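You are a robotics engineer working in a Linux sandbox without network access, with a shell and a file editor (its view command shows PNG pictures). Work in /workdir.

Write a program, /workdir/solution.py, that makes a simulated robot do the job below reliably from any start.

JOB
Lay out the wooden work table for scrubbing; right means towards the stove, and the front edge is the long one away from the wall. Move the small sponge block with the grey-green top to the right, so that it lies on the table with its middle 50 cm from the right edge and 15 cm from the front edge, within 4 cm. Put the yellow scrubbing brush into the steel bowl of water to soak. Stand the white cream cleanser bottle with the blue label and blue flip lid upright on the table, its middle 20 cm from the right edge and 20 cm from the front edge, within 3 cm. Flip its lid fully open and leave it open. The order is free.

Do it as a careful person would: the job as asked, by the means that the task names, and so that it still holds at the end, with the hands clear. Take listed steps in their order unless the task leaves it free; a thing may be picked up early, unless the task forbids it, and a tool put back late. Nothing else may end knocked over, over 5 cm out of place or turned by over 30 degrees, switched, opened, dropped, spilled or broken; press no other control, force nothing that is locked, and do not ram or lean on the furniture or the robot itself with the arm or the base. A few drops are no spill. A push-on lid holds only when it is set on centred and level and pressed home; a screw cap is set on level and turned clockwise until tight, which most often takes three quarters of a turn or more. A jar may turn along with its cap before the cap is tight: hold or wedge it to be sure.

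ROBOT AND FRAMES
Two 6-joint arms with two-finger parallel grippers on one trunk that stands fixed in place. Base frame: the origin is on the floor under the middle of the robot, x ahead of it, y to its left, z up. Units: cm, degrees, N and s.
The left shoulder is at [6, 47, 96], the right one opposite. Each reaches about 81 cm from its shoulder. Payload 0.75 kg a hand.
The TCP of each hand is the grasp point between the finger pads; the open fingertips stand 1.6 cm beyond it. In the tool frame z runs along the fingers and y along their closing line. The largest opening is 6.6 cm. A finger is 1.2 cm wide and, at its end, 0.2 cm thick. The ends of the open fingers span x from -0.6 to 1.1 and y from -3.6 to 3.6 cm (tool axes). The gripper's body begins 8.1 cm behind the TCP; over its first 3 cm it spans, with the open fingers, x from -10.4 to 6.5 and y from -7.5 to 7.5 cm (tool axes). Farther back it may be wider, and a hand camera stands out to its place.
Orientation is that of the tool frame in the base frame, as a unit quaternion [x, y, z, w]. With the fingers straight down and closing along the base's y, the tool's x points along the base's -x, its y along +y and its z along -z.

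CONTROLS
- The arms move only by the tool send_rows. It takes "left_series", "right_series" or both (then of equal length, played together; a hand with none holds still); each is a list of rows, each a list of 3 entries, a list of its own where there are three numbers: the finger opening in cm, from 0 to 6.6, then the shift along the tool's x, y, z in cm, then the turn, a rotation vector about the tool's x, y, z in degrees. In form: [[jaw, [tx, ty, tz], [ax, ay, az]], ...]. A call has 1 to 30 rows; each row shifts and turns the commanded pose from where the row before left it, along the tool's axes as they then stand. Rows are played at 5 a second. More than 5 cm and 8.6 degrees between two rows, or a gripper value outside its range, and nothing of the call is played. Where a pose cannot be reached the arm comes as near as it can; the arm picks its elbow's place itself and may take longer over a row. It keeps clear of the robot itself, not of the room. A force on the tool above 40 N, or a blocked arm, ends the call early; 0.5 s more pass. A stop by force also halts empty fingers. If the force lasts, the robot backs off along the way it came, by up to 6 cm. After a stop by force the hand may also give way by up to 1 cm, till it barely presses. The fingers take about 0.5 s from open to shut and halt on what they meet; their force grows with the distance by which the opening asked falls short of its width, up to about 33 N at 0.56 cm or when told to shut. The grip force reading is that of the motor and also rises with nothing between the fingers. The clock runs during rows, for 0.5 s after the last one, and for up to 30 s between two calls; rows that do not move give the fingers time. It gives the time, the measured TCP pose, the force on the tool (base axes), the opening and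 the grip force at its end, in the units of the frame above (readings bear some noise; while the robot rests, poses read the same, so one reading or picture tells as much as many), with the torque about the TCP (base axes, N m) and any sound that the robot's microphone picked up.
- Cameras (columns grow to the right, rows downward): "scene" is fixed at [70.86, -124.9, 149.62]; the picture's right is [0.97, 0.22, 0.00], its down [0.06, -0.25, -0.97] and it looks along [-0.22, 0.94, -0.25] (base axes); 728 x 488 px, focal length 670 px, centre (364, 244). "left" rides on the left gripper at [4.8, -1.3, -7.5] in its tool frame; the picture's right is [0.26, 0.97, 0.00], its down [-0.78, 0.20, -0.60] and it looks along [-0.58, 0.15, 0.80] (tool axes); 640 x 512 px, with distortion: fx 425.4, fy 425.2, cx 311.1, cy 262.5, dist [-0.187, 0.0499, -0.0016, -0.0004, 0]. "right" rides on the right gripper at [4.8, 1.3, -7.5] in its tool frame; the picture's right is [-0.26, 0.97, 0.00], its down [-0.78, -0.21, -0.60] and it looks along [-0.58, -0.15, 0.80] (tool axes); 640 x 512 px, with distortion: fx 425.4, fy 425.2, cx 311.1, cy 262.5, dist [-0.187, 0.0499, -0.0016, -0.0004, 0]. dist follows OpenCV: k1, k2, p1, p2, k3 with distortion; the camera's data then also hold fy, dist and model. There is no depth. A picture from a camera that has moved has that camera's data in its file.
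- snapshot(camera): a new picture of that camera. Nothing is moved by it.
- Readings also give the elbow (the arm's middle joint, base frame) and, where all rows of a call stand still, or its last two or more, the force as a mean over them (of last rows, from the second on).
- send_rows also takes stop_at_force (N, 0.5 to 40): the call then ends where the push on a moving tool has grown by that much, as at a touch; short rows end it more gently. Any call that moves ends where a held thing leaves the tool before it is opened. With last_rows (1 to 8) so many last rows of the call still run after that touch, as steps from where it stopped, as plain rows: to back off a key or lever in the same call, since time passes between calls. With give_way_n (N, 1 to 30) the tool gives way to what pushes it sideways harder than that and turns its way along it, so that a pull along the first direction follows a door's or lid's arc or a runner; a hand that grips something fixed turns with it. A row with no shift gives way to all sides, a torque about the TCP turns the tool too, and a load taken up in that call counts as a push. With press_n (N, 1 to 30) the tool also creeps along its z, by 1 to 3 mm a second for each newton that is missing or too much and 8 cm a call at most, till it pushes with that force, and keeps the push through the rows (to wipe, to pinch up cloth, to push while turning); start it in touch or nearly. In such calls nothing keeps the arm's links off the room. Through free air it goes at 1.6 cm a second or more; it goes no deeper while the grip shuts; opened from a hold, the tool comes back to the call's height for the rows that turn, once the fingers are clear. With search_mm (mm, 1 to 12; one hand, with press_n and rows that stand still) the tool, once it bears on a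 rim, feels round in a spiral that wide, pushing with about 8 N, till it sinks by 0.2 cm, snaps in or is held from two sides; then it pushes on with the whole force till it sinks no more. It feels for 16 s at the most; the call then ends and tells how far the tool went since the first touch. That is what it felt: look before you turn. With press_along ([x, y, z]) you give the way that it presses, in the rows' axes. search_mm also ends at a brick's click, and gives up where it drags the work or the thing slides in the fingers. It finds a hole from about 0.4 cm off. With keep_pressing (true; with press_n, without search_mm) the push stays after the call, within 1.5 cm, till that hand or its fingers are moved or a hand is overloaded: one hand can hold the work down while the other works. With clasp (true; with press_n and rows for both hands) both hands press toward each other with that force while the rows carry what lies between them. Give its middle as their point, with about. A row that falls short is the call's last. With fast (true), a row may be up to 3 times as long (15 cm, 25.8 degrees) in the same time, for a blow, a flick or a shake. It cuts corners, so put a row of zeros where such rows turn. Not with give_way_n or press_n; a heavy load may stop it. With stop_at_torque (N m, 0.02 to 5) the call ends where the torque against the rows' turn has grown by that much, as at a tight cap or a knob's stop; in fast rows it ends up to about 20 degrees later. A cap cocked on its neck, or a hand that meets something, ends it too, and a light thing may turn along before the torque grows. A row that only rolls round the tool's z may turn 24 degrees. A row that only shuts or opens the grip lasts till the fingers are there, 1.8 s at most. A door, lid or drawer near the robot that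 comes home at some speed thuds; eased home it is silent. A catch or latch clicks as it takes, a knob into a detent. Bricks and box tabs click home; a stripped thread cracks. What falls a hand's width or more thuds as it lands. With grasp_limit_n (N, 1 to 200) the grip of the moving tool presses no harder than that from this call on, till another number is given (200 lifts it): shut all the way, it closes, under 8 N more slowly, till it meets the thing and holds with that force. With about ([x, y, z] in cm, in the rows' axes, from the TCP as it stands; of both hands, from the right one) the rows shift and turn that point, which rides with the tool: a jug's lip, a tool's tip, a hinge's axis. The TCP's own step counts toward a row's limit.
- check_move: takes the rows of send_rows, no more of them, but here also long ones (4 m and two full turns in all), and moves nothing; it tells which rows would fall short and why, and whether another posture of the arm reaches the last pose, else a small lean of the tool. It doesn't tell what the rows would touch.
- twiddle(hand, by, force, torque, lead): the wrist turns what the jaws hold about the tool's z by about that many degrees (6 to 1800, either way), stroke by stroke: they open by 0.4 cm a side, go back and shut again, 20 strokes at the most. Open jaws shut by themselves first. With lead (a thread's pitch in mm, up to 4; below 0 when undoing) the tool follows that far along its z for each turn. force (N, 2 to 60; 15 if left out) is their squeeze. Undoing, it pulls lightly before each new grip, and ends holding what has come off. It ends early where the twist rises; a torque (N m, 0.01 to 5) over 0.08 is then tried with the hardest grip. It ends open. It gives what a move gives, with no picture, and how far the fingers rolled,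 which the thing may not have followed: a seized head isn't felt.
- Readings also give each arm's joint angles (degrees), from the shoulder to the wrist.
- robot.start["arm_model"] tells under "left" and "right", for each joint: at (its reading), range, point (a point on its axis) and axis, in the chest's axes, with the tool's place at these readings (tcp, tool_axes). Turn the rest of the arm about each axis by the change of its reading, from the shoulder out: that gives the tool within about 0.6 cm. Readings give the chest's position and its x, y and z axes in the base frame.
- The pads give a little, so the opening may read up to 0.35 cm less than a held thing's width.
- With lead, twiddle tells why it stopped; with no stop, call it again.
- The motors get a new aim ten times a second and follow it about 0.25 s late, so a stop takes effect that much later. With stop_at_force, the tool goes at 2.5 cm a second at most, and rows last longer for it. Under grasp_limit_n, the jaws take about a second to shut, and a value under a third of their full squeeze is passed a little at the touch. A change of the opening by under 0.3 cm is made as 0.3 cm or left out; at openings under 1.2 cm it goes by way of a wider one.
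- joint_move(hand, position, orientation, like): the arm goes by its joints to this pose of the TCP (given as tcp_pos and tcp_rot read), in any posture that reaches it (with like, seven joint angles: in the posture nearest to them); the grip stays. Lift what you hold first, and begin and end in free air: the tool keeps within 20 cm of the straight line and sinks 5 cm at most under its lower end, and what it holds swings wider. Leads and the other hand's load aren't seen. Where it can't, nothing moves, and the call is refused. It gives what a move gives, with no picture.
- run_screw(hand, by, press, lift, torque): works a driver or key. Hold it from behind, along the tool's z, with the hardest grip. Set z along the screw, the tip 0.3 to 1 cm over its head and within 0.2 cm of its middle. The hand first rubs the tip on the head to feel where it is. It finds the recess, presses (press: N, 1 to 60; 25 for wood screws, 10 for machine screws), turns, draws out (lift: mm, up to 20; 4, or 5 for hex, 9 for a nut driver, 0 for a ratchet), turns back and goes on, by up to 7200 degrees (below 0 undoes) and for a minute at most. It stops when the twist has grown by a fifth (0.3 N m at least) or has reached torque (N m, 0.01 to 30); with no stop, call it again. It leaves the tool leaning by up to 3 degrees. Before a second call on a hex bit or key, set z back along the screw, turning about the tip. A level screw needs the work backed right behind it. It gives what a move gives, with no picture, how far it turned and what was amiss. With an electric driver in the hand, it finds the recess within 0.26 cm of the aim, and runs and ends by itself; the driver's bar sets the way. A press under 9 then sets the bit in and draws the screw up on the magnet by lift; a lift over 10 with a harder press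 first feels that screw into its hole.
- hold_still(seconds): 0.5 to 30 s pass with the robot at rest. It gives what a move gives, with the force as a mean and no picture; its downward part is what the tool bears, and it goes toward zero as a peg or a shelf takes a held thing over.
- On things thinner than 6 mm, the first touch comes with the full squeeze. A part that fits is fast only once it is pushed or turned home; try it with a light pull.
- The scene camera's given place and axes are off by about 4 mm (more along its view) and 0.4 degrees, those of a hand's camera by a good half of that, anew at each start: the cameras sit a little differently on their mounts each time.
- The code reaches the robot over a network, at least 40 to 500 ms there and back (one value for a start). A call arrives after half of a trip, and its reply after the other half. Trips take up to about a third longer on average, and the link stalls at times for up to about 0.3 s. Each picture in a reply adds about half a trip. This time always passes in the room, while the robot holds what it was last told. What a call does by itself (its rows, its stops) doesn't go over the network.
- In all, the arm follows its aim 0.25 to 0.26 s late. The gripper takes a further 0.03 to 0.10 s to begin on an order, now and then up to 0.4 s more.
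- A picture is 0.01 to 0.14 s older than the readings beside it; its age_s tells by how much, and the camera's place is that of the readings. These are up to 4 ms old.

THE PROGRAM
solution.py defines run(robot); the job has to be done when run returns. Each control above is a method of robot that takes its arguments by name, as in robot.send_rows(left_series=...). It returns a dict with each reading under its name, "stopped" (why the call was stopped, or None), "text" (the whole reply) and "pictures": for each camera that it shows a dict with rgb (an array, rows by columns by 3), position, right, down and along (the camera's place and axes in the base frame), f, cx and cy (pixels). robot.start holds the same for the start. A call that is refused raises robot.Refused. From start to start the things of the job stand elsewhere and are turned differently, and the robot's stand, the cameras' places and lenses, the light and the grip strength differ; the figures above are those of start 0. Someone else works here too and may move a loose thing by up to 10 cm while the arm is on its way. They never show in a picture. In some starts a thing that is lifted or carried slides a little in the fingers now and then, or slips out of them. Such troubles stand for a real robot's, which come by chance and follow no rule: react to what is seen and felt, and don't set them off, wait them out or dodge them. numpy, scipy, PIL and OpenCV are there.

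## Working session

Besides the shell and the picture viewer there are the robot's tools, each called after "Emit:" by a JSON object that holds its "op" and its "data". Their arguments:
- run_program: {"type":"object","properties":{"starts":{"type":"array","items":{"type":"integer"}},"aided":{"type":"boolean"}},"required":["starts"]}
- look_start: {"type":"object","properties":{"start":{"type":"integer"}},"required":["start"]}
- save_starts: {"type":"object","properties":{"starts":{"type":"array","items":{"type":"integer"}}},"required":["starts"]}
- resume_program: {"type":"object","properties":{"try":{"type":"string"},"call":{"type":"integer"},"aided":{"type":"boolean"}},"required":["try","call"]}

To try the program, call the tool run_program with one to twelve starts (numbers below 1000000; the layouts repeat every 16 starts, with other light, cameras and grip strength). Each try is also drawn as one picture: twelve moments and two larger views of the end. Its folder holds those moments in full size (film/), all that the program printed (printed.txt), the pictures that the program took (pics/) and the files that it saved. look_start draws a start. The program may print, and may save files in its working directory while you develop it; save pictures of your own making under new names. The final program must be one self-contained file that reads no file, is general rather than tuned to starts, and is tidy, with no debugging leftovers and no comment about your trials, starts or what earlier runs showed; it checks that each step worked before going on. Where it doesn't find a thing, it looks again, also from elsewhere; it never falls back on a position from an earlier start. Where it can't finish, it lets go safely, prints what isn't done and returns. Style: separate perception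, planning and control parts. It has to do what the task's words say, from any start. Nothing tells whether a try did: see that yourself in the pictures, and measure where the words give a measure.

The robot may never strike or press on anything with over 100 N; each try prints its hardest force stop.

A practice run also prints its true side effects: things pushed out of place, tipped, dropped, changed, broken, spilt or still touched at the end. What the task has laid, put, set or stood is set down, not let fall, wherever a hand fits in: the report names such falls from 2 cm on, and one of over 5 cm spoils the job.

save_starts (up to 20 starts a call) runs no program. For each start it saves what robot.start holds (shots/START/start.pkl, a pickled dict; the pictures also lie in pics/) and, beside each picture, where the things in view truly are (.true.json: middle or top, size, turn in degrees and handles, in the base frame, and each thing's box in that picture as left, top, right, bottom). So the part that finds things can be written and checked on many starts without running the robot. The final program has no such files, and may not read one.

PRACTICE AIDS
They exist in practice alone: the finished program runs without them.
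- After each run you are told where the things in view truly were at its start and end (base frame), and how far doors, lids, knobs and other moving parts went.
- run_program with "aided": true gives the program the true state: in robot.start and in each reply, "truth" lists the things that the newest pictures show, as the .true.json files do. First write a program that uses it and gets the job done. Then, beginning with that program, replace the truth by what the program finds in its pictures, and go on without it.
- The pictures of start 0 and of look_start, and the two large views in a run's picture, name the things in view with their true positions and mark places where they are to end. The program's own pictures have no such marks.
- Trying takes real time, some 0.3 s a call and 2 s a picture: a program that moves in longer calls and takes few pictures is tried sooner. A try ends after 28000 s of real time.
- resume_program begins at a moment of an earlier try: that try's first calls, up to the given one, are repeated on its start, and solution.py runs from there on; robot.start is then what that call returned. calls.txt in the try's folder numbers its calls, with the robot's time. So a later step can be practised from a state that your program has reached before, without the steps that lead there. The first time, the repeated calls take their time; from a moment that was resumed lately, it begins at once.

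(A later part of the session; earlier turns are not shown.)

```bash
cd /workdir/dev; cat src/c_planning.py; cat src/d_control.py
```

```text
# ======================================================================================
# Planning
# ======================================================================================

SHOULDERS = {"left": np.array([6.0, 47.0, 96.0]), "right": np.array([6.0, -47.0, 96.0])}
UPPER_ARM, FOREARM, HAND, ELBOW_OFFSET = 30.594, 30.0, 20.0, 11.31
# Inside the joints' true ranges, and away from the stretched elbow and the stretched wrist.
JOINT_RANGES = np.array([(-110, 110), (-90, 67), (24, 165), (-168, 168), (10, 122), (-172, 172)], float)


def joints_for(side, pose):
    """The joint angles for a tool pose, with the elbow up and the wrist bent forward."""
    wrist = pose[:3, 3] - HAND * pose[:3, 2] - SHOULDERS[side]
    heading, span = heading_of(wrist), np.linalg.norm(wrist)
    at_shoulder, at_elbow = np.degrees(np.arccos(np.clip(
        [(UPPER_ARM ** 2 + span ** 2 - FOREARM ** 2) / (2 * UPPER_ARM * span),
         (UPPER_ARM ** 2 + FOREARM ** 2 - span ** 2) / (2 * UPPER_ARM * FOREARM)], -1, 1)))
    shoulder = np.degrees(np.arccos(wrist[2] / span)) - at_shoulder - ELBOW_OFFSET
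    elbow = 180 - at_elbow + ELBOW_OFFSET
    rest = facing(heading, shoulder + elbow - 90).T @ pose[:3, :3]
    return np.array([heading, shoulder, elbow, heading_of(rest[:, 2]), tilt_of(rest), heading_of(rest[2] * [-1, 1, 1])])


def pose_for(side, joints):
    forearm = facing(joints[0], joints[1] + joints[2] - 90)
    upper_arm = facing(joints[0], joints[1] + ELBOW_OFFSET - 90)
    tool = forearm @ turn(z=joints[3]) @ turn(y=joints[4]) @ turn(z=joints[5])
    return frame(SHOULDERS[side] + UPPER_ARM * upper_arm[:, 2] + FOREARM * forearm[:, 2] + HAND * tool[:, 2], tool)


def comfort(side, pose):
    """1 where every joint has room to spare at a pose, falling to 0 and below at the limit of reach."""
    joints = joints_for(side, pose)
    spare = np.minimum(joints - JOINT_RANGES[:, 0], JOINT_RANGES[:, 1] - joints)
    return min(1.0, (spare / [20, 10, 45, 20, 15, 12]).min())


def arc(side, start, end):
    """Poses along the way on which all joints turn evenly."""
    first, last = joints_for(side, start), joints_for(side, end)
    count = int(np.abs((last - first) / [1.5, 1.5, 2, 4, 3, 4]).max()) + 2
    return [pose_for(side, joints) for joints in np.linspace(first, last, count)]


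AMPLE = 4.5  # more clearance than this is no gain
BODY_POINTS = skin(GRIPPER_PARTS, 2.0)
HAND_POINTS = np.r_[BODY_POINTS, skin(finger_parts(FULL_OPENING), 1.5)]


class Room:
    """The table and the known things on it."""

    def __init__(self, clouds):
        self.tree = cKDTree(np.concatenate([np.zeros((1, 3)), *clouds]))

    def clearance(self, poses, points):
        cloud = np.concatenate([apply(pose, points) for pose in poses])
        return min(self.tree.query(cloud, distance_upper_bound=AMPLE)[0].min(),
                   cloud[:, 2].min() - TABLE_HEIGHT + 2.0, AMPLE)

    def ease(self, side, poses):
        """0 to 1: how easily the hand takes up these poses."""
        spare = min(comfort(side, pose) for pose in poses)
        return 0.0 if spare <= 0 else np.sqrt(spare) * np.clip((self.clearance(poses, HAND_POINTS) - 1) / 3, 0, 1)


def route(side, start, goal, room, points, straight=False):
    """A way between two poses: direct if that is clear, else drawn in towards the shoulder or raised."""
    def aside(pose, inward, rise):
        return shifted(pose, rise * UP - inward * turn(z=joints_for(side, pose)[0])[:, 0])

    def ways():
        if straight and min(comfort(side, pose) for pose in line(start, goal)) > 0:
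            yield line(start, goal)
        for rise, inward in itertools.product((0, 6, 14, 24), (0, 8, 16)):
            stops = [start, aside(start, inward, rise), aside(goal, inward, rise), goal]
            if not (rise or inward) or min(comfort(side, pose) for pose in stops[1:3]) > 0:
                yield [pose for a, b in zip(stops, stops[1:]) for pose in arc(side, a, b)]

    wanted = room.clearance([start, goal], points) - 0.4
    best, best_gap = None, -np.inf
    for path in ways():
        gap = room.clearance(path[::2], points)
        if gap > best_gap + 0.3:
            best, best_gap = path, gap
        if best_gap >= wanted:
            break
    return best if best_gap >= min(wanted, 1.5) else None


LOOKOUT = frame([4, 0, -11])  # from the grip to where the hand's camera has the thing well in view


def grips_on(kind, rest, points, pitches, leans):
    """Grips that close across a thing's length, as tool poses in its own frame, each with its worth."""
    grips, tree = [], cKDTree(apply(rest, kind.solid))
    for point, heading, pitch, lean, roll in itertools.product(points, (0, 180), pitches, leans, (0, 180)):
        grip = frame(apply(rest, point), turn(x=lean) @ facing(heading, pitch, roll))
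        body = apply(grip, BODY_POINTS)
        if (roll == 0 or pitch < 90) and body[:, 2].min() > 3.5 and tree.query(body)[0].min() > 1.3:
            off_middle = np.linalg.norm(np.subtract(point, points[0]))
            worth = 1 - abs(lean) / 80 - (90 - pitch) / 250 - off_middle / 25 - roll / 600
            grips.append((np.linalg.inv(rest) @ grip, worth))
    return grips


def plan_transfer(side, pose, grips, goals, rise, room):
    """The best grip for taking a thing from its pose to one of some goals: (worth, grip, goal)."""
    picks = [(worth * room.ease(side, [pose @ grip, pose @ grip @ LOOKOUT]), grip) for grip, worth in grips]
    best = (0.0, None, None)
    for worth, grip in sorted(picks, key=lambda pick: -pick[0]):
        if worth <= best[0]:
            break
        place_worth, goal = plan_place(side, grip, goals, rise, room)
        if worth * place_worth > best[0]:
            best = (worth * place_worth, grip, goal)
    return best


def plan_place(side, grip, goals, rise, room):
    """The best of some goals, each with its worth, to come down on from a height: (worth, goal)."""
    return max(((worth * room.ease(side, [goal @ grip, shifted(goal @ grip, rise * UP)]), goal) for goal, worth in goals),
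               key=lambda option: option[0])


def sidling(side, tool, room):
    """The way into a grip with little play. One finger comes down wide of the thing and nudges it, which
    leaves all the play to the other finger as the hand rights itself."""
    def way(sign):
        tip = frame([0, sign * FULL_OPENING / 2, 1.6])
        return [tool @ frame([0, sign * aside, -above]) @ tip @ frame(rotation=turn(x=sign * lean)) @ np.linalg.inv(tip)
                for aside, above, lean in ((1.0, 3.0, 25), (1.0, 0.2, 25), (-1.2, 0.2, 25), (-2.0, 0.0, 0))]

    return max(way(1), way(-1), key=lambda poses: room.ease(side, poses))


def handover_spots(corner, rest, room):
    """Free places between the arms where the brush points at the left shoulder, each with its worth."""
    spots = []
    for depth, y in itertools.product((9, 13, 17), (-14, -10, -6, -2, 2, 6)):
        x = corner[0, 3] + depth
        away = heading_of([x, y] - SHOULDERS["left"][:2])
        worth = room.ease("left", [frame([x, y, TABLE_HEIGHT + 7], facing(away, 45))])
        for heading in (away, away + 180):
            spot = on_table(x, y, heading) @ rest
            spots.append((spot, worth * np.clip(room.clearance([shifted(spot, 3 * UP)], BRUSH.solid) / 2 - 1.25, 0, 1)))
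    return [spot for spot in spots if spot[1] > 0.1]


# Under the full bottle's weight the shoulder's friction is too great for drawing the arm in.
# So the elbow alone lifts the bottle, and the arm's base and its wrist carry it.

def lifted(side, tool, height):
    joints = joints_for(side, tool)
    bent = pose_for(side, joints - [0, 0, np.degrees(height / FOREARM), 0, 0, 0])
    return shifted(tool, apply(bent, [0, 0, -HAND]) - apply(tool, [0, 0, -HAND]))


def sweep(side, tool, place):
    """The level path that takes the tool as near to a place as base and wrist can, and how near that is."""
    shoulder, wrist = SHOULDERS[side], apply(tool, [0, 0, -HAND])

    def arm_to(point):
        return (point - shoulder)[:2]

    def reach(angle):
        return arm_to(apply(swivel(wrist, angle), tool[:3, 3]))

    def miss(angle):
        return abs(np.linalg.norm(reach(angle)) - np.linalg.norm(arm_to(place)))

    angles = [0.0] + [angle for step in (1, -1) for angle in itertools.takewhile(
        lambda angle: comfort(side, swivel(wrist, angle) @ tool) > 0, step * np.arange(1, 70))]
    at_wrist = min(angles, key=miss)
    at_base = heading_of(arm_to(place)) - heading_of(reach(at_wrist))
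    return [swivel(shoulder, share * at_base) @ swivel(wrist, share * at_wrist) @ tool
            for share in np.linspace(0, 1, 30)], miss(at_wrist)


def pivot_before_sweep(side, tool, place):
    """How far to turn the tool on the spot so that a sweep gets it to a place."""
    angles = [0] + [angle for step in (4, -4) for angle in itertools.takewhile(
        lambda angle: comfort(side, swivel(tool[:3, 3], angle) @ tool) > 0.3, step * np.arange(1, 12))]
    return min(angles, key=lambda angle: sweep(side, swivel(tool[:3, 3], angle) @ tool, place)[1] + abs(angle) / 15)


# ======================================================================================
# Control
# ======================================================================================


class Trouble(Exception):
    """A step went wrong; it may be worth another try."""


class Arm:
    """Moves one hand. The joints have friction, so the command is led ahead of where the tool is to go."""

    def __init__(self, robot, side):
        self.robot, self.side = robot, side
        self.opening = FULL_OPENING
        self.load = 0.0  # the weight that the hand bears, in N
        self.held_width = None  # None while the hand is empty
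        self.grip_height = None  # where it took hold
        self.skew = np.eye(3)  # how the hand was last seen to be turned from its reading
        self._note(robot.start)
        self.command = self.pose
        self.astray = True  # the commanded pose is known only roughly

    @property
    def tool(self):
        """The true pose of the tool, as well as it is known; `pose` is the reading."""
        return frame(self.pose[:3, 3], self.skew @ self.pose[:3, :3])

    def reading_for(self, tool):
        return frame(tool[:3, 3], self.skew.T @ tool[:3, :3])

    def _note(self, reply):
        self.pose = frame(reply[f"{self.side}_tcp_pos"], Rotation.from_quat(reply[f"{self.side}_tcp_rot"]).as_matrix())
        self.width, self.joints = reply[f"{self.side}_gripper_width"], reply[f"{self.side}_joint angles"]

    def _send(self, rows, **options):
        for first in range(0, len(rows), 30):
            reply = self.robot.send_rows(**{f"{self.side}_series": rows[first:first + 30]}, **options)
            self._note(reply)
            if reply["stopped"]:
                self.command, self.astray = self.pose, True
                return False
        return True

    def _play(self, commands, pace):
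        """Send commanded poses as even rows of at most `pace` cm. Tells whether all were played."""
        poses = [self.command] + commands
        sizes = [max(*np.divide(separation(a, b), (pace, min(3 * pace, 7.5))), 1e-6) for a, b in zip(poses, commands)]
        along = np.cumsum([0] + sizes)
        rows = []
        for at in np.linspace(0, along[-1], int(along[-1]) + 2)[1:]:
            index = min(np.searchsorted(along, at), len(sizes))
            pose = between(poses[index - 1], poses[index], (at - along[index - 1]) / sizes[index - 1])
            step = np.linalg.inv(self.command) @ pose
            rows.append([self.opening, step[:3, 3].tolist(), rotation_vector(step[:3, :3]).tolist()])
            self.command = pose
        played = self._send(rows)
        if self.held_width is not None and self.width < 0.4 * self.held_width:
            self.held_width = None
            raise Trouble("it slipped out of the fingers")
        return played

    def _leads(self, pose):
        """How far each joint trails its command when it turns forward and when it turns back."""
        shoulder = frame(SHOULDERS[self.side])
        burden = 0.044 * apart(pose @ frame([0, 0, -HAND]), shoulder) + 0.003 * self.load * apart(pose, shoulder)
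        return (np.array([0.2, 0.25 - 0.15 * self.load, 0.4 - 0.05 * self.load, 0.3, 0.2, 0.25]),
                -np.array([0.2, burden, 0.55 + 0.08 * self.load, 0.3, 0.4, 0.25]))

    def _lead_along(self, path):
        joints = joints_for(self.side, self.pose)
        lead = joints_for(self.side, self.command) - joints
        commands = []
        for pose in path:
            goal = joints_for(self.side, pose)
            change, (forward, backward) = goal - joints, self._leads(pose)
            lead = np.where(change > 0, np.maximum(lead, np.minimum(lead + 8 * change, forward)),
                            np.minimum(lead, np.maximum(lead + 8 * change, backward)))
            commands.append(pose_for(self.side, goal + lead))
            joints = goal
        return commands

    def realign(self):
        """In free air: make the robot's commanded pose and the one kept here the same again."""
        if self.astray and self.held_width is None:
            with suppress(self.robot.Refused):
                self._note(self.robot.joint_move(
                    hand=self.side, position=self.command[:3, 3].tolist(), like=list(self.joints),
                    orientation=Rotation.from_matrix(self.command[:3, :3]).as_quat().tolist()))
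                self.astray = False

    def follow(self, path, pace=3.0):
        """Take the reading along a path. Friction alone can set off a force stop, so a few are passed over."""
        for _ in range(4):
            if self._play(self._lead_along(path), pace):
                return
            nearest = np.argmin([np.dot(separation(self.pose, pose), (1, 0.3)) for pose in path])
            path = line(self.pose, path[nearest]) + path[nearest + 1:]
        raise Trouble("the arm is held up")

    def settle(self, target, tolerance):
        """Nudge the tool till its reading is on a pose."""
        for _ in range(4):
            if separation(self.pose, target)[0] > tolerance:
                self.follow([target], 1.5)

    def move(self, tool, pace=2.0, tolerance=0.5):
        """Go in a straight line to a true pose."""
        target = self.reading_for(tool)
        self.follow(line(self.pose, target), pace)
        self.settle(target, tolerance)

    def back_off(self, distance):
        self.move(self.tool @ frame([0, 0, -distance]), tolerance=1.5)

    def rest(self, load=0.0):
        """Ease the command to where no joint strains against its friction under a load, so that none creeps."""
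        self.load = load
        self._play([pose_for(self.side, joints_for(self.side, self.pose) + np.mean(self._leads(self.pose), axis=0))], 1.5)

    def open(self):
        self.opening, self.held_width, self.load = FULL_OPENING, None, 0.0
        self._send([[self.opening, [0, 0, 0], [0, 0, 0]]] * 3)

    def close(self, force, widths):
        """Grip with a force, and check that what is between the fingers has a fitting width."""
        self.opening = 0.0
        self._send([[0.0, [0, 0, 0], [0, 0, 0]]] * 4, grasp_limit_n=force)
        if not widths[0] < self.width < widths[1]:
            raise Trouble("the fingers missed it")
        self.held_width, self.grip_height = self.width, self.pose[2, 3]

    def picture(self):
        return self.robot.snapshot(camera=self.side)["pictures"][self.side]
```

```bash
cd /workdir/dev; cat src/e_job.py; cat hooks.py; cat build.sh mk.sh
```

```text
# ======================================================================================
# The job
# ======================================================================================

# Goals in the frame of the table's front right corner: from the front edge, from the right edge.
SPONGE_GOAL, BOTTLE_GOAL = frame([15, 50, 0]), frame([20, 20, 0])
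OVERVIEW = frame([9, -8, 37], facing(47, 33, -160))  # in that frame: shows the corner and the bottle's goal at once
GRAIN_HEADING = 87.9  # of the table top's grain, in that frame
FLIP_SPOT = np.array([44.0, -3.0, TABLE_HEIGHT])  # where both hands reach the bottle with ease
BOTTLE_WEIGHT = 6.0
SURE, LIKELY = 0.75, 0.5  # scores for a sighting on its own, and for one that bears out an earlier one
ATTEMPTS = 5

HOME = {"left": frame([30, 47, 116], facing(0, 90)), "right": frame([30, -47, 116], facing(0, 90))}
VIEWPOINTS = {"left": [frame([44, 30, 130], facing(-25, 35, -165)), frame([36, 46, 126], facing(0, 50, -165)),
                       frame([30, 18, 130], facing(-55, 38, -165))],
              "right": [frame([38, -22, 130], facing(38, 35, 165)), frame([28, -20, 128], facing(60, 42, 165)),
                        frame([34, -45, 127], facing(47, 33, -160))]}


@dataclass(eq=False)
class Thing:
    kind: Kind
    side: str  # the hand that looks for it first
    pose: np.ndarray = None  # where it was last seen or put; None while it is in a hand
    sure: bool = False  # whether it can be taken to be there still
    done: bool = False  # whether a look has shown it as the job wants it

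    @property
    def place(self):
        return self.pose[:3, 3]


class Job:
    def __init__(self, robot):
        self.left, self.right = Arm(robot, "left"), Arm(robot, "right")
        self.arms = {"left": self.left, "right": self.right}
        self.brush, self.bottle = Thing(BRUSH, "right"), Thing(BOTTLE, "right")
        self.bowl, self.sponge = Thing(BOWL, "left"), Thing(SPONGE, "left")
        self.things = (self.brush, self.bottle, self.bowl, self.sponge)
        self.troubles = (Trouble, robot.Refused)
        self.grain = View(robot.start["pictures"]["scene"]).grain()
        self.heading = heading_of(self.grain) - GRAIN_HEADING
        self.tints = {}
        self.corner = None
        self.lid_open = False
        self.bottle_miss = None  # from its goal to where it stands, if that has just been measured

    # ---- looking ---------------------------------------------------------------------

    def look(self, arm, close=False):
        """A view from a hand. Close to a thing, the hand's skew is taken over from the view before."""
        view = View(arm.picture(), self.tints.get(arm.side), arm.pose, arm.width)
        if close:
            view.set_skew(arm.skew)
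            view.doubt = 1.0
        else:
            view.align_with_grain(self.grain, turn(z=joints_for(arm.side, arm.pose)[0])[:, 1])
            arm.skew, self.tints[arm.side] = view.skew, view.tint
        return view

    def search(self, needed, others=()):
        """Look from one viewpoint after another for things that aren't known. Gives the last view."""
        view = None
        for own_hand, index, arm in itertools.product((True, False), range(3), self.arms.values()):
            wanted = [thing for thing in dict.fromkeys((needed, *others))
                      if not thing.sure and not thing.done and (thing.side == arm.side) == own_hand]
            if wanted and arm.held_width is None:
                self.travel(arm, VIEWPOINTS[arm.side][index])
                view = self.look(arm)
                for thing in wanted:
                    sighting = detect(view, thing.kind)
                    if sighting and sighting.score > SURE:
                        thing.pose, thing.sure = sighting.pose, True
        if not needed.sure:
            raise Trouble(f"the {needed.kind.name} is not in sight")
        return view

    def confirm(self, arm, thing, view, reach=3.0):
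        """Measure a thing anew, near where it is thought to be."""
        sighting = fit(view, thing.kind.layers, thing.pose, NEAR, reach)
        if sighting.score < LIKELY or apart(sighting.pose, thing.pose) > 3.5:
            raise Trouble(f"the {thing.kind.name} is not where it was")
        thing.pose, arm.skew = sighting.pose, sighting.skew

    def table_corner(self):
        """The table's front right corner, found from afar and then measured from close by."""
        arm = self.right
        for x, y in ((38, -26), (44, -36), (36, -16)):
            if self.corner is None:
                self.travel(arm, frame([x, y, 119], facing(-95, 90)))
                rough = find_corner(self.look(arm), self.heading)
                if rough is not None:
                    self.travel(arm, rough @ frame([6, 6, 15], facing(-95, 90)))
                    fine = find_corner(self.look(arm, close=True), self.heading)
                    self.corner = fine if fine is not None and apart(fine, rough) < 3 else None
        if self.corner is None:
            raise Trouble("the table's corner is not in sight")
        return self.corner

    # ---- moving ----------------------------------------------------------------------

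    def room(self, without=None):
        return Room([apply(thing.pose, thing.kind.solid) for thing in self.things
                     if thing.pose is not None and thing is not without])

    def travel(self, arm, goal, cargo=np.zeros((0, 3))):
        """Swing a hand, with the points of what it carries, to a pose."""
        arm.realign()
        path = route(arm.side, arm.pose, goal, self.room(), np.r_[HAND_POINTS, cargo], straight=len(cargo) > 0)
        if path is None:
            raise Trouble("there is no clear way")
        arm.follow(path, 2.0 if len(cargo) else 4.0)
        arm.settle(goal, 1.2)

    def park(self, arm):
        if separation(arm.pose, HOME[arm.side])[0] > 3:
            self.travel(arm, HOME[arm.side])

    def close_in(self, arm, thing, grip, lookout, gap):
        """Bring the open fingers to a gap short of their grip, measuring the thing anew at each stage."""
        self.park(self.right if arm is self.left else self.left)
        self.travel(arm, thing.pose @ grip @ lookout)
        self.confirm(arm, thing, self.look(arm))
        arm.move(thing.pose @ grip @ frame([0, 0, -gap]), 2.0, 0.5)
        self.confirm(arm, thing, self.look(arm, close=True), 1.5)
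        arm.move(thing.pose @ grip @ frame([0, 0, -gap]), 1.0, 0.4)

    def lift(self, arm, thing, force, widths):
        thing.pose, thing.sure = None, False
        arm.close(force, widths)
        arm.move(shifted(arm.tool, 2.8 * UP), 1.0, 0.6)

    def carry(self, arm, thing, grip, tool):
        self.travel(arm, arm.reading_for(tool), apply(np.linalg.inv(grip), thing.kind.solid))

    def set_down(self, arm, thing, grip, goal, rise=2.8):
        """Come down on a goal from above, till the arm bears on it a little, and let go."""
        self.carry(arm, thing, grip, shifted(goal @ grip, rise * UP))
        arm.move(shifted(goal @ grip, 2.0 * UP), 1.2, 0.7)
        arm.move(shifted(goal @ grip, -0.4 * UP), 0.7, 1.5)
        arm.open()
        thing.pose, thing.sure = goal, True
        arm.back_off(7)

    def recover(self):
        """Let go of all on the table and draw the hands back. Nothing is taken to be where it was."""
        for thing in self.things:
            thing.sure = False
        for arm in self.arms.values():
            with suppress(*self.troubles):
                if arm.held_width is not None:
                    arm.follow(line(arm.pose, shifted(arm.pose, (arm.grip_height - 0.4 - arm.pose[2, 3]) * UP)), 0.6)
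            with suppress(*self.troubles):
                if arm.opening < FULL_OPENING:
                    arm.open()
                if arm.pose[2, 3] < TABLE_HEIGHT + 24:
                    arm.back_off(9)

    # ---- the brush -------------------------------------------------------------------

    def brush_soaks(self):
        self.bowl.sure = False
        return brush_in(self.search(self.bowl), self.bowl.pose)

    def soak_brush(self):
        arm, brush, rise = self.left, self.brush, 10.7
        self.brush.sure = self.brush.sure and self.brush.pose is not None
        self.search(brush, self.things)
        self.table_corner()
        grips = grips_on(BRUSH, np.eye(4), [(-1, 0, 7), (-3.6, 0, 6.9), (1.6, 0, 7)], (90, 75, 60, 50, 42), (0, -12, 12, -24, 24))
        goals = [(frame(self.bowl.place + 2.6 * UP, turn(z=heading)), 1.0) for heading in range(0, 360, 12)]
        worth, grip, goal = plan_transfer("left", brush.pose, grips, goals, rise, self.room(brush))
        if worth < 0.3:
            self.hand_brush_over(grips)
            worth, grip, goal = plan_transfer("left", brush.pose, grips, goals, rise, self.room(brush))
        if grip is None:
            raise Trouble("the left hand can't take the brush to the bowl")
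        origin = self.take_brush(arm, grip)
        try:
            back = -9 * turn(z=heading_of((goal @ grip)[:, 2]))[:, 0]
            self.carry(arm, brush, grip, shifted(goal @ grip, back + (rise + 2) * UP))
            view = self.look(arm, close=True)
            view.hide([apply(arm.tool @ np.linalg.inv(grip), part) for part in BRUSH.layers["yellow"]])
            self.confirm(arm, self.bowl, view)
        except Trouble:
            if arm.held_width is not None:
                self.set_down(arm, brush, grip, origin)
            raise
        self.set_down(arm, brush, grip, frame(self.bowl.place + 2.6 * UP, goal[:3, :3]), rise)
        brush.sure = False

    def take_brush(self, arm, grip):
        self.close_in(arm, self.brush, grip, LOOKOUT, 4.5)
        origin = self.brush.pose
        arm.move(origin @ grip, 1.0, 0.5)
        self.lift(arm, self.brush, 25, (1.5, 4.2))
        return origin

    def hand_brush_over(self, grips):
        room = self.room(self.brush)
        spots = handover_spots(self.table_corner(), np.eye(4), room)
        worth, grip, goal = plan_transfer("right", self.brush.pose, grips, spots, 2.8, room)
        if grip is not None:
            self.take_brush(self.right, grip)
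            self.set_down(self.right, self.brush, grip, goal)

    # ---- the bottle ------------------------------------------------------------------

    def bottle_stands(self):
        """Its distance from the table's edges is measured within one picture, where the arm's errors cancel."""
        self.bottle_miss = None
        self.search(self.bottle)
        if not self.lid_open or apart(self.bottle.pose, self.table_corner() @ BOTTLE_GOAL) > 7:
            return False
        self.travel(self.right, self.corner @ OVERVIEW)
        view = self.look(self.right)
        self.confirm(self.right, self.bottle, view)
        view.set_skew(self.right.skew)
        corner = find_corner(view, self.heading)
        if corner is None or apart(corner, self.corner) > 3:
            corner = self.corner
        self.bottle_miss = self.bottle.place - (corner @ BOTTLE_GOAL)[:3, 3]
        return np.linalg.norm(self.bottle_miss[:2]) < 1.7

    def stand_bottle(self):
        arm, bottle, lookout = self.right, self.bottle, frame([0, 0, -13])
        self.search(bottle, self.things)
        goal, room = (self.table_corner() @ BOTTLE_GOAL)[:3, 3], self.room(bottle)
        grips = [frame([0, 0, 12.5], facing(heading + off, 10, 180)) for heading in (90, -90) for off in (0, -5, 5, -10, 10)]
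        ease, grip = max(((room.ease("right", [bottle.pose @ grip, bottle.pose @ grip @ lookout]), grip) for grip in grips),
                         key=lambda option: option[0])
        if ease == 0:
            raise Trouble("the right hand can't get at the bottle")
        self.close_in(arm, bottle, grip, lookout, 6.5)
        arm.move(bottle.pose @ grip, 1.0, 0.4)
        arm.close(33, (4.0, 5.2))
        arm.rest()
        if self.bottle_miss is not None:
            goal = arm.pose[:3, 3] - self.bottle_miss
        if not self.lid_open:
            self.carry_bottle(FLIP_SPOT, 3.0)
            self.flip_lid()
        self.carry_bottle(goal, 0.8)
        arm.open()
        arm.back_off(9)

    def carry_bottle(self, place, tolerance):
        """Take the held bottle, just clear of the table, to a place, and stand it there."""
        arm, bottle = self.right, self.bottle
        for _ in range(2):
            if apart(arm.pose, frame(place)) < tolerance:
                return
            before = heading_of(arm.pose[:, 2])
            pivot = pivot_before_sweep("right", arm.pose, place)
            if pivot:
                arm.follow([swivel(arm.pose[:3, 3], angle) @ arm.pose for angle in np.linspace(0, pivot, 12)], 1.0)
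            up = lifted("right", arm.pose, arm.grip_height + 2.8 - arm.pose[2, 3])
            arm.rest(BOTTLE_WEIGHT)
            arm.follow(line(arm.pose, up), 0.7)
            arm.settle(up, 0.6)
            path, _ = sweep("right", arm.pose, place)
            arm.follow(path, 1.2)
            arm.settle(path[-1], 0.5)
            arm.follow(line(arm.pose, lifted("right", arm.pose, arm.grip_height - 0.4 - arm.pose[2, 3])), 0.5)
            arm.rest()
            bottle.pose = on_table(*arm.pose[:2, 3], heading_of(bottle.pose[:, 0]) + heading_of(arm.pose[:, 2]) - before)

    def flip_lid(self):
        """With the bottle held, one finger of the left hand rises under the tab and wipes the lid over."""
        arm, bottle = self.left, self.bottle
        axis = heading_of(self.right.tool[:3, 2]) - 180
        axes = facing(np.clip(-85, axis - 18, axis + 18), 12)

        def at(across, height, back=0.0):
            """A pose by the bottle's neck, shifted from the tab towards the hinge."""
            way = axes[:, 1] * np.sign(axes[:, 1] @ bottle.pose[:3, 0])
            return frame(apply(bottle.pose, [0, 0, 20]) + across * way + (height - 20) * UP - back * axes[:, 2], axes)

        self.travel(arm, at(0, 19.2, 9))
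        arm.skew = np.eye(3)
        for _ in range(4):
            if self.lid_angle() >= 140:
                self.lid_open = True
                break
            arm.move(at(0, 19.2, 4.5), 1.5, 0.4)
            self.lid_angle()
            arm.move(at(0, 19.3), 1.0, 0.3)
            stroke = [at(*point) for point in ((0, 19.3), (2.1, 19.3), (2.4, 21.6), (3.6, 23.0), (7.6, 23.0), (7.6, 21.8))]
            arm.follow([arm.reading_for(pose) for a, b in zip(stroke, stroke[1:]) for pose in line(a, b)], 0.5)
            arm.move(at(7.0, 26.5), 1.0, 1.0)
            arm.move(at(4.0, 26.5, 9), 2.0, 2.0)
            arm.realign()
            arm.move(at(0, 19.2, 9), 2.0, 1.0)
        self.park(arm)
        if not self.lid_open:
            raise Trouble("the lid doesn't come open")

    def lid_angle(self):
        view = self.look(self.left, close=True)
        view.doubt = 2.5
        sighting, angle = read_cap(view, self.bottle.pose)
        if sighting.score < 0.7:
            raise Trouble("the cap is not in sight")
        self.bottle.kind, self.bottle.pose, self.left.skew = bottle_kind(angle), sighting.pose, sighting.skew
        return angle

    # ---- the sponge ------------------------------------------------------------------

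    def sponge_lies(self):
        self.search(self.sponge)
        goal = self.table_corner() @ SPONGE_GOAL
        if apart(self.sponge.pose, goal) > 6:
            return False
        self.travel(self.left, frame(goal[:3, 3] + [-9, 9, 16], facing(-45, 70, 180)))
        self.confirm(self.left, self.sponge, self.look(self.left))
        return apart(self.sponge.pose, goal) < 2.2

    def move_sponge(self):
        arm, sponge = self.left, self.sponge
        self.search(sponge, self.things)
        room, place = self.room(sponge), (self.table_corner() @ SPONGE_GOAL)[:2, 3]
        grips = grips_on(SPONGE, np.eye(4), [(0, 0, 2.2)], (90, 75, 62), (0,))
        goals = [(on_table(*place, heading_of(sponge.pose[:, 0]) + angle), 1 - abs(angle) / 900) for angle in range(-180, 180, 15)]
        _, grip, goal = plan_transfer("left", sponge.pose, grips, goals, 2.8, room)
        if grip is None:
            raise Trouble("the left hand can't take the sponge")
        self.close_in(arm, sponge, grip, LOOKOUT, 4.0)
        for pose in sidling("left", sponge.pose @ grip, room):
            arm.move(pose, 0.8, 0.5)
        self.lift(arm, sponge, 6, (3.0, 6.2))
        self.set_down(arm, sponge, grip, goal)

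    # ---- all of it -------------------------------------------------------------------

    def achieve(self, thing, is_done, act):
        """Act, and act again after any trouble, till a look shows that a step is done."""
        thing.done = False
        for attempts_left in range(ATTEMPTS, -1, -1):
            try:
                thing.done = is_done()
                if thing.done or not attempts_left:
                    return
                act()
            except self.troubles as trouble:
                print(f"{thing.kind.name}: {trouble}")
                self.recover()

    def work(self):
        """Do the steps, then go over them once more. Gives what is left undone."""
        steps = {"the brush is not in the bowl": (self.brush, self.brush_soaks, self.soak_brush),
                 "the bottle does not stand open in its place": (self.bottle, self.bottle_stands, self.stand_bottle),
                 "the sponge is not in its place": (self.sponge, self.sponge_lies, self.move_sponge)}
        for step in 2 * list(steps.values()):
            self.achieve(*step)
        for arm in self.arms.values():
            with suppress(*self.troubles):
                self.park(arm)
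        return [words for words, (thing, _, _) in steps.items() if not thing.done]


def run(robot):
    undone = Job(robot).work()
    print("Not done: " + "; ".join(undone) if undone else "The table is laid out.")




# ---------------- development hooks (not part of the final program) ----------------
import time as _time, traceback as _tb
np.set_printoptions(precision=1, suppress=True, linewidth=200)
_T, _N, _LOG = {}, [0], open('log.txt', 'w', buffering=1)
_NAMES = {'brush': 'scrubbing brush', 'sponge': 'white scrub sponge', 'bowl': 'steel mixing bowl', 'bottle': 'cream cleanser'}
def _p(*a): print(f'[{_N[0]}]', *a, file=_LOG)
def _truth(name):
    t = _T.get(_NAMES[name]); lid = _T.get('cream cleanser flip lid')
    return '' if not t else f"true {t['centre']} {t.get('yaw','')} tilt {t.get('tilt','')}" + (f" lid {lid['now']}" if name == 'bottle' and lid else '')
def _rpy(T): return f"{T[:3,3]} h{heading_of(T[:,0]):.0f} t{tilt_of(T):.0f}"
class _Robot:
    def __init__(s, r):
        s.r, s.start, s.Refused = r, r.start, r.Refused; s._t(r.start)
    def _t(s, rep):
        for t in rep.get('truth', []) or []: _T[t['name']] = t
    def __getattr__(s, name):
        def call(**kw):
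            rep = getattr(s.r, name)(**kw); _N[0] += 1; s._t(rep)
            if rep.get('stopped'): _p('STOP', rep['stopped'][:150]); print('stop', _N[0], rep['stopped'][15:75])
            for l in rep['text'].split('\n'):
                if 'sound' in l.lower() or 'heard' in l.lower(): _p('SOUND', l)
            return rep
        return call
def _overlay(view, layers, s, tag):
    im = view.rgb.copy(); old = view.skew; view.set_skew(s.skew)
    for c, parts in layers.items():
        e = view.edges(c).astype(int); im[e[:, 1], e[:, 0]] = (0, 255, 0)
    for parts in layers.values():
        b = border(view.draw([apply(s.pose, p) for p in parts])); im[b[:, 1], b[:, 0]] = (255, 0, 0)
    view.set_skew(old); cv2.putText(im, f'{s.score:.2f}', (5, 45), 0, 0.7, (0, 255, 0), 2)
    cv2.imwrite(f'o{_N[0]:03d}_{tag}.png', im[..., ::-1])
_depth = [0]
def _name(layers): return {'yellow': 'brush', 'green': 'sponge', 'grey or yellow': 'bowl', 'blue': 'bottle'}[next(iter(layers))]
def _wrap_see(fn, layers_of):
    def f(view, *a, **k):
        _depth[0] += 1
        try: out = fn(view, *a, **k)
        finally: _depth[0] -= 1
        if _depth[0] == 0:
            s = out[0] if isinstance(out, tuple) else out; layers = layers_of(out, *a); n = _name(layers)
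            if s is None: _p(fn.__name__, n, None)
            else:
                _p(fn.__name__, n, f'{s.score:.2f}', _rpy(s.pose), out[1] if isinstance(out, tuple) else '', 'skew', rotation_vector(s.skew), _truth(n)); _overlay(view, layers, s, n)
        return out
    return f
fit = _wrap_see(fit, lambda o, layers, *a: layers)
detect = _wrap_see(detect, lambda o, kind, *a: kind.layers)
read_cap = _wrap_see(read_cap, lambda o, *a: {'blue': [COLLAR] + lid_parts(o[1])})
def _wrap(name, show):
    fn = globals()[name]
    def f(*a, **k):
        t = _time.process_time(); out = fn(*a, **k); _p(name, show(out, *a), f'({_time.process_time()-t:.1f}s)'); return out
    globals()[name] = f
def _g(T): return f"at {T[:3,3]} head {heading_of(T[:,2]):.0f} pitch {np.degrees(np.arcsin(-T[2,2])):.0f} x {T[:3,0]}"
_wrap('find_corner', lambda o, *a: None if o is None else _rpy(o))
_wrap('plan_transfer', lambda o, side, pose, *a: f"{side} {o[0]:.2f} " + ('' if o[1] is None else f"{_g(pose@o[1])} -> {_g(o[2]@o[1])}"))
_wrap('brush_in', lambda o, *a: o)
_wrap('pivot_before_sweep', lambda o, *a: o)
_wrap('route', lambda o, side, a, b, room, pts: None if o is None else f"{side} to {b[:3,3]} n{len(o)} gap {room.clearance(o,pts):.1f} zmax {max(p[2,3] for p in o):.0f}")
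def _wrap_arm(name):
    fn = getattr(Arm, name)
    def f(s, *a, **k):
        try: return fn(s, *a, **k)
        finally:
            T = a[0] if name == 'move' else a[0][-1] if name == 'follow' else None
            if name == 'follow' and len(a[0]) == 1: return
            _p('   ', s.side, name, s.pose[:3, 3], '' if T is None else f"err {(s.pose-T)[:3,3]}", f"q {joints_for(s.side,s.pose).round()[1:5]} w {s.width}")
    setattr(Arm, name, f)
for _n in ('move', 'close', 'open', 'rest'): _wrap_arm(_n)
_init = Trouble.__init__
def _ti(s, *a): _p('TROUBLE', *a); _init(s, *a)
Trouble.__init__ = _ti
def _wrap_job(name):
    fn = getattr(Job, name)
    def f(s, *a, **k):
        _p('==', name)
        out = fn(s, *a, **k)
        if out is not None: _p('==', name, out, s.bottle_miss if name == 'bottle_stands' else '')
        return out
    setattr(Job, name, f)
for _n in ('brush_soaks', 'soak_brush', 'hand_brush_over', 'bottle_stands', 'stand_bottle', 'carry_bottle', 'flip_lid', 'sponge_lies', 'move_sponge', 'recover'): _wrap_job(_n)
_run = run
def run(robot):
    t = _time.process_time()
    try: _run(_Robot(robot))
    except Trouble: pass
    _p('cpu', _time.process_time() - t)
#!/bin/sh
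cd /workdir/dev && cat src/[a-z]_*.py > sol.py
#!/bin/sh
cd /workdir/dev && ./build.sh && cat sol.py hooks.py > ../solution.py
```

View /workdir/start0/pics/000_scene.png

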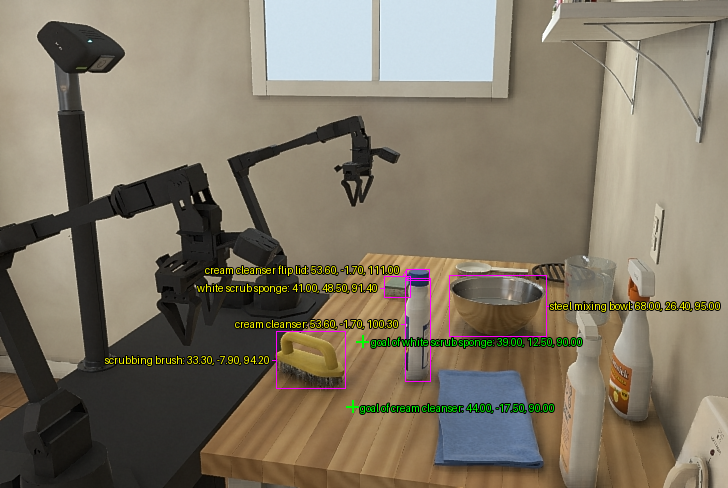

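```bash
cd /workdir/dev; ls; cat rl.py mont.py t1.py util.py; ls ../runs ../runs/015*; cat t10.py | head -60
```

```text
__pycache__
an1.py
an2.py
build.sh
exp_base.py
hooks.py
mk.sh
mont.py
old
p0.py
rl.py
sol.py
src
t1.py
t10.py
t11.py
t9.py
util.py
xb.py
from t1 import *
import re
def pic_of(run, call):
    snaps=[int(l.split()[0]) for l in open(f'{run}/calls.txt') if 'snapshot' in l]
    pics=[f for f in sorted(glob.glob(f'{run}/pics/*.png')) if not f.split('/')[-1].startswith('000')]
    return pics[snaps.index(call)]
def entries(run, key):
    for l in open(f'{run}/log.txt'):
        if key in l: yield int(l[1:l.index(']')]), l
import sys,glob
from util import *
# usage: mont.py run cols scale name...
run=glob.glob(f'/workdir/runs/{sys.argv[1]}*')[0]; cols=int(sys.argv[2]); sc=float(sys.argv[3])
ims=[]
for n in sys.argv[4:]:
    for f in sorted(glob.glob(f'{run}/pics/{n}*.png')) or sorted(glob.glob(f'{run}/{n}*.png')):
        im=np.array(Image.open(f).convert('RGB')); cv2.putText(im,f.split('/')[-1][:-4],(5,20),0,0.7,(0,255,0),2); ims.append(im)
montage(ims,cols,'/workdir/pics/a.png',sc)
from sol import *
import glob,json,time,sys
from util import loadpic,montage
np.set_printoptions(precision=1, suppress=True, linewidth=200)
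def tr(run): return {t['name']:t for t in json.load(open(f'{run}/truth.json'))}
def mkview(f,tint=None,jaw=6.6,align=True):
    p=loadpic(f); cam=f.split('_')[-1][:-4]
    if cam=='scene': return View(p,tint)
    sg=1 if cam=='right' else -1
    Rt=np.array([[-0.256*sg,0.967,0],[-0.776,-0.205*sg,-0.596],[-0.577,-0.152*sg,0.802]])
    R=np.array([p['right'],p['down'],p['along']]).T@Rt; T=frame(np.array(p['position'])-R@[4.78,1.22*sg,-7.55],R)
    v=View(p,tint,T,jaw); v.tool=T
    w=T[:3,3]-20*T[:3,2]-[6,-47*sg,96]; a=np.radians(heading_of(w))
    if align: v.align_with_grain(np.array([0,1.,0]),np.array([-np.sin(a),np.cos(a),0]))
    return v
def outline(im,v,layers,pose,col=(255,0,0)):
    for parts in layers.values():
        b=border(v.draw([apply(pose,p) for p in parts])); im[b[:,1],b[:,0]]=col
NAMES={'brush':'scrubbing brush','sponge':'white scrub sponge','bowl':'steel mixing bowl','bottle':'cream cleanser'}
if __name__=='__main__':
  for cam,i in [(a.split(':')[0],int(a.split(':')[1])) for a in sys.argv[1:]]:
    print(cam,i); t0=time.time()
    for s in (0,1,2,3,5,6,9,10,11,12,14,15):
        run=f'../runs/004_start{s}'; T=tr(run)
        v=mkview(sorted(glob.glob(f'{run}/pics/*_{cam}.png'))[i]); out=f'{s:2d} '
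        for k in (BRUSH,BOTTLE,BOWL,SPONGE):
            t=T[NAMES[k.name]]; d=detect(v,k)
            if d is None or d.score<0.15: out+=f'| {k.name[:3]} -{" "*20}'; continue
            yaw={'sponge':85,'bottle':0}.get(k.name,t.get('yaw')); m=360 if k is BRUSH else 180
            e=d.pose[:2,3]-t['centre'][:2]; dy=(heading_of(d.pose[:,0])-yaw+m/2)%m-m/2
            out+=f'| {k.name[:3]} {d.score:.2f} {e[0]:5.1f} {e[1]:5.1f} {0 if k is BOWL else dy:4.0f}'
        print(out)
    print('time',(time.time()-t0)/12)
import json,pickle,numpy as np,cv2
from PIL import Image
def load(s):
    d=pickle.load(open(f'/workdir/shots/{s}/start.pkl','rb'))
    t={}
    for c in ('scene','left','right'):
        for x in json.load(open(f'/workdir/shots/{s}/pics/000_{c}.true.json'))['things']:
            t.setdefault(x['name'],{}).update({k:v for k,v in x.items() if k!='box'})
            if 'box' in x: t[x['name']]['box_'+c]=x['box']
    return d,t
def loadpic(path):
    p=json.load(open(path.replace('.png','.json')))
    p['rgb']=np.array(Image.open(path).convert('RGB'))
    return p
def proj(p,X):
    R=np.array([p['right'],p['down'],p['along']],float)
    Xc=(np.atleast_2d(X)-np.array(p['position']))@R.T
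    K=np.array([[p['f'],0,p['cx']],[0,p.get('fy',p['f']),p['cy']],[0,0,1]])
    u,_=cv2.projectPoints(Xc,np.zeros(3),np.zeros(3),K,np.array(p.get('dist',np.zeros(5)),float))
    return u[:,0]
def montage(ims,cols,path,scale=1.0):
    h=max(i.shape[0] for i in ims); w=max(i.shape[1] for i in ims)
    rows=(len(ims)+cols-1)//cols
    W=np.zeros((rows*h,cols*w,3),np.uint8)
    for k,i in enumerate(ims):
        if i.ndim==2: i=np.dstack([i]*3)
        W[(k//cols)*h:(k//cols)*h+i.shape[0],(k%cols)*w:(k%cols)*w+i.shape[1]]=i
    if scale!=1: W=cv2.resize(W,None,fx=scale,fy=scale,interpolation=cv2.INTER_AREA if scale<1 else cv2.INTER_CUBIC)
    Image.fromarray(W).save(path)
def ortho(p,origin,ex,ey,half,res=20):
    """orthographic resampling of picture p on the plane origin + a*ex + b*ey, with a cm grid"""
    a=np.arange(-half[0]*res,half[0]*res)/res; b=np.arange(half[1]*res,-half[1]*res,-1)/res
    A,B=np.meshgrid(a,b); X=np.array(origin)+A[...,None]*np.array(ex)+B[...,None]*np.array(ey)
    u=proj(p,X.reshape(-1,3)).reshape(*A.shape,2).astype(np.float32)
    im=cv2.remap(p['rgb'],u[...,0],u[...,1],cv2.INTER_CUBIC); o=im.copy()
    for k in range(0,im.shape[1],res): cv2.line(o,(k,0),(k,im.shape[0]),(255,0,0) if k==half[0]*res else (0,0,0),1)
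    for k in range(0,im.shape[0],res): cv2.line(o,(0,k),(im.shape[1],k),(255,0,0) if k==half[1]*res else (0,0,0),1)
    return cv2.addWeighted(im,0.75,o,0.25,0)
../runs:
002_start0
003_start0
004_start0
004_start1
004_start10
004_start11
004_start12
004_start14
004_start15
004_start2
004_start3
004_start5
004_start6
004_start9
005_start0
006_start0
007_start0
007_start13
008_start0
009_start0
010_start0
011_start0
012_start0
013_start0
014_start0
015_start0
015_start3
016_start0

../runs/015_start0:
calls.txt
film
film.png
log.txt
o003_bowl.png
o005_sponge.png
o008_bottle.png
o008_brush.png
o015_brush.png
o019_brush.png
o032_brush.png
o035_brush.png
o046_bowl.png
o055_bowl.png
o057_sponge.png
o059_bottle.png
o059_brush.png
o063_brush.png
o065_brush.png
o079_brush.png
o082_bowl.png
o084_sponge.png
o086_bottle.png
o086_brush.png
o090_brush.png
o092_brush.png
o106_brush.png
o110_brush.png
o119_bowl.png
o128_bowl.png
o131_bottle.png
o135_bottle.png
o150_bottle.png
o154_bottle.png
o164_bottle.png
o168_bottle.png
o180_bottle.png
o184_bottle.png
o198_bottle.png
o202_bottle.png
o235_bottle.png
o244_bottle.png
o246_bowl.png
o246_sponge.png
o255_bottle.png
o269_bottle.png
o320_bottle.png
o332_bottle.png
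o336_bottle.png
o353_bottle.png
o363_bottle.png
o367_bottle.png
o374_bottle.png
o395_bottle.png
o399_bottle.png
o401_bowl.png
o401_sponge.png
o413_bottle.png
o431_bottle.png
o433_sponge.png
o435_bowl.png
o439_sponge.png
o441_sponge.png
o459_sponge.png
o465_sponge.png
o468_sponge.png
o475_sponge.png
o482_sponge.png
o516_sponge.png
o526_sponge.png
o539_bowl.png
o541_bottle.png
o545_sponge.png
o548_bottle.png
o550_bottle.png
o563_bottle.png
o569_bottle.png
o571_bowl.png
o573_sponge.png
o576_bottle.png
o578_bottle.png
o584_bottle.png
o588_bottle.png
o598_bottle.png
o608_bottle.png
o611_bottle.png
o613_bottle.png
o634_bottle.png
o637_sponge.png
o647_sponge.png
o654_sponge.png
o685_sponge.png
o693_sponge.png
o715_sponge.png
o724_sponge.png
pics
printed.txt
solution.py

../runs/015_start3:
calls.txt
film
film.png
log.txt
o003_bowl.png
o005_sponge.png
o008_bottle.png
o008_brush.png
o015_brush.png
o018_bowl.png
o020_sponge.png
o022_bottle.png
o022_brush.png
o025_brush.png
o027_brush.png
o041_brush.png
o044_brush.png
o054_bowl.png
o062_bowl.png
o065_bottle.png
o069_bottle.png
o084_bottle.png
o086_bottle.png
o096_bottle.png
o107_bottle.png
o110_bottle.png
o113_bottle.png
o128_bottle.png
o131_sponge.png
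o134_sponge.png
o148_sponge.png
o154_sponge.png
o157_sponge.png
o166_sponge.png
o173_sponge.png
o203_sponge.png
o211_sponge.png
o237_sponge.png
o246_sponge.png
o273_bowl.png
o275_bottle.png
o277_bottle.png
o303_sponge.png
o312_sponge.png
o333_sponge.png
o344_sponge.png
pics
printed.txt
solution.py
from sol import *
np.set_printoptions(precision=1, suppress=True, linewidth=200)
Rt=np.array([[-0.256,0.967,0],[-0.776,-0.205,-0.596],[-0.577,-0.152,0.802]]); C=np.array([4.8,1.3,-7.5])
K=np.array([[425.4,0,311],[0,425.2,262.5],[0,0,1]]); D=np.array([-0.187,0.0499,0,0,0])
def px(Pt):
    L=(Pt-C)@Rt.T
    u=L[:,:2]/np.maximum(L[:,2:],0.3); r2=np.minimum((u**2).sum(1,keepdims=True),1.5)
    return np.where(L[:,2:]>0.3,u*(1+D[0]*r2+D[1]*r2*r2)*425.3+[311,262.5],-500)
m=np.zeros((512,640),np.uint8)
for p in finger_parts(6.6): cv2.fillConvexPoly(m,cv2.convexHull(px(skin([p],.5)).clip(-3000,3000).astype(np.int32)),1)
m[[0,-1]]=1; m[:,[0,-1]]=1
dist=cv2.distanceTransform(1-m,cv2.DIST_L2,3)
pts=np.array([[0,0,0],[8,0,0],[0,8,0],[20,20,0],[20,20,24.5],[20,20,10],[20,20,18.]])
res=[]; rng=np.random.default_rng(0)
corners=[on_table(x,y) for x in (24,29) for y in (-37.5,-42.5)]
for i in range(400000):
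    p=rng.uniform([-8,-2,22],[30,25,48]); a=rng.uniform([-120,20,-180],[120,90,180])
    T=frame(p,facing(*a)); u=px(apply(np.linalg.inv(T),pts)).astype(int)
    if (u<0).any() or (u[:,0]>639).any() or (u[:,1]>511).any(): continue
    mg=dist[u[:,1],u[:,0]].min()
    cam=apply(T,C)
    if mg<20 or cam[0]<2 or cam[1]<2: continue
    c=min(comfort('right',k@T) for k in corners)
    if c>0.2: res.append((mg,c,p,a,cam,u[[0,3,4]].ravel(),joints_for('right',corners[0]@T)))
res.sort(key=lambda r:-min(r[0],45)*min(r[1],0.5)*np.linalg.norm(r[4][:2]-20))
for r in res[:8]: print(f'{r[0]:.0f} {r[1]:.2f}',*r[2:])
```

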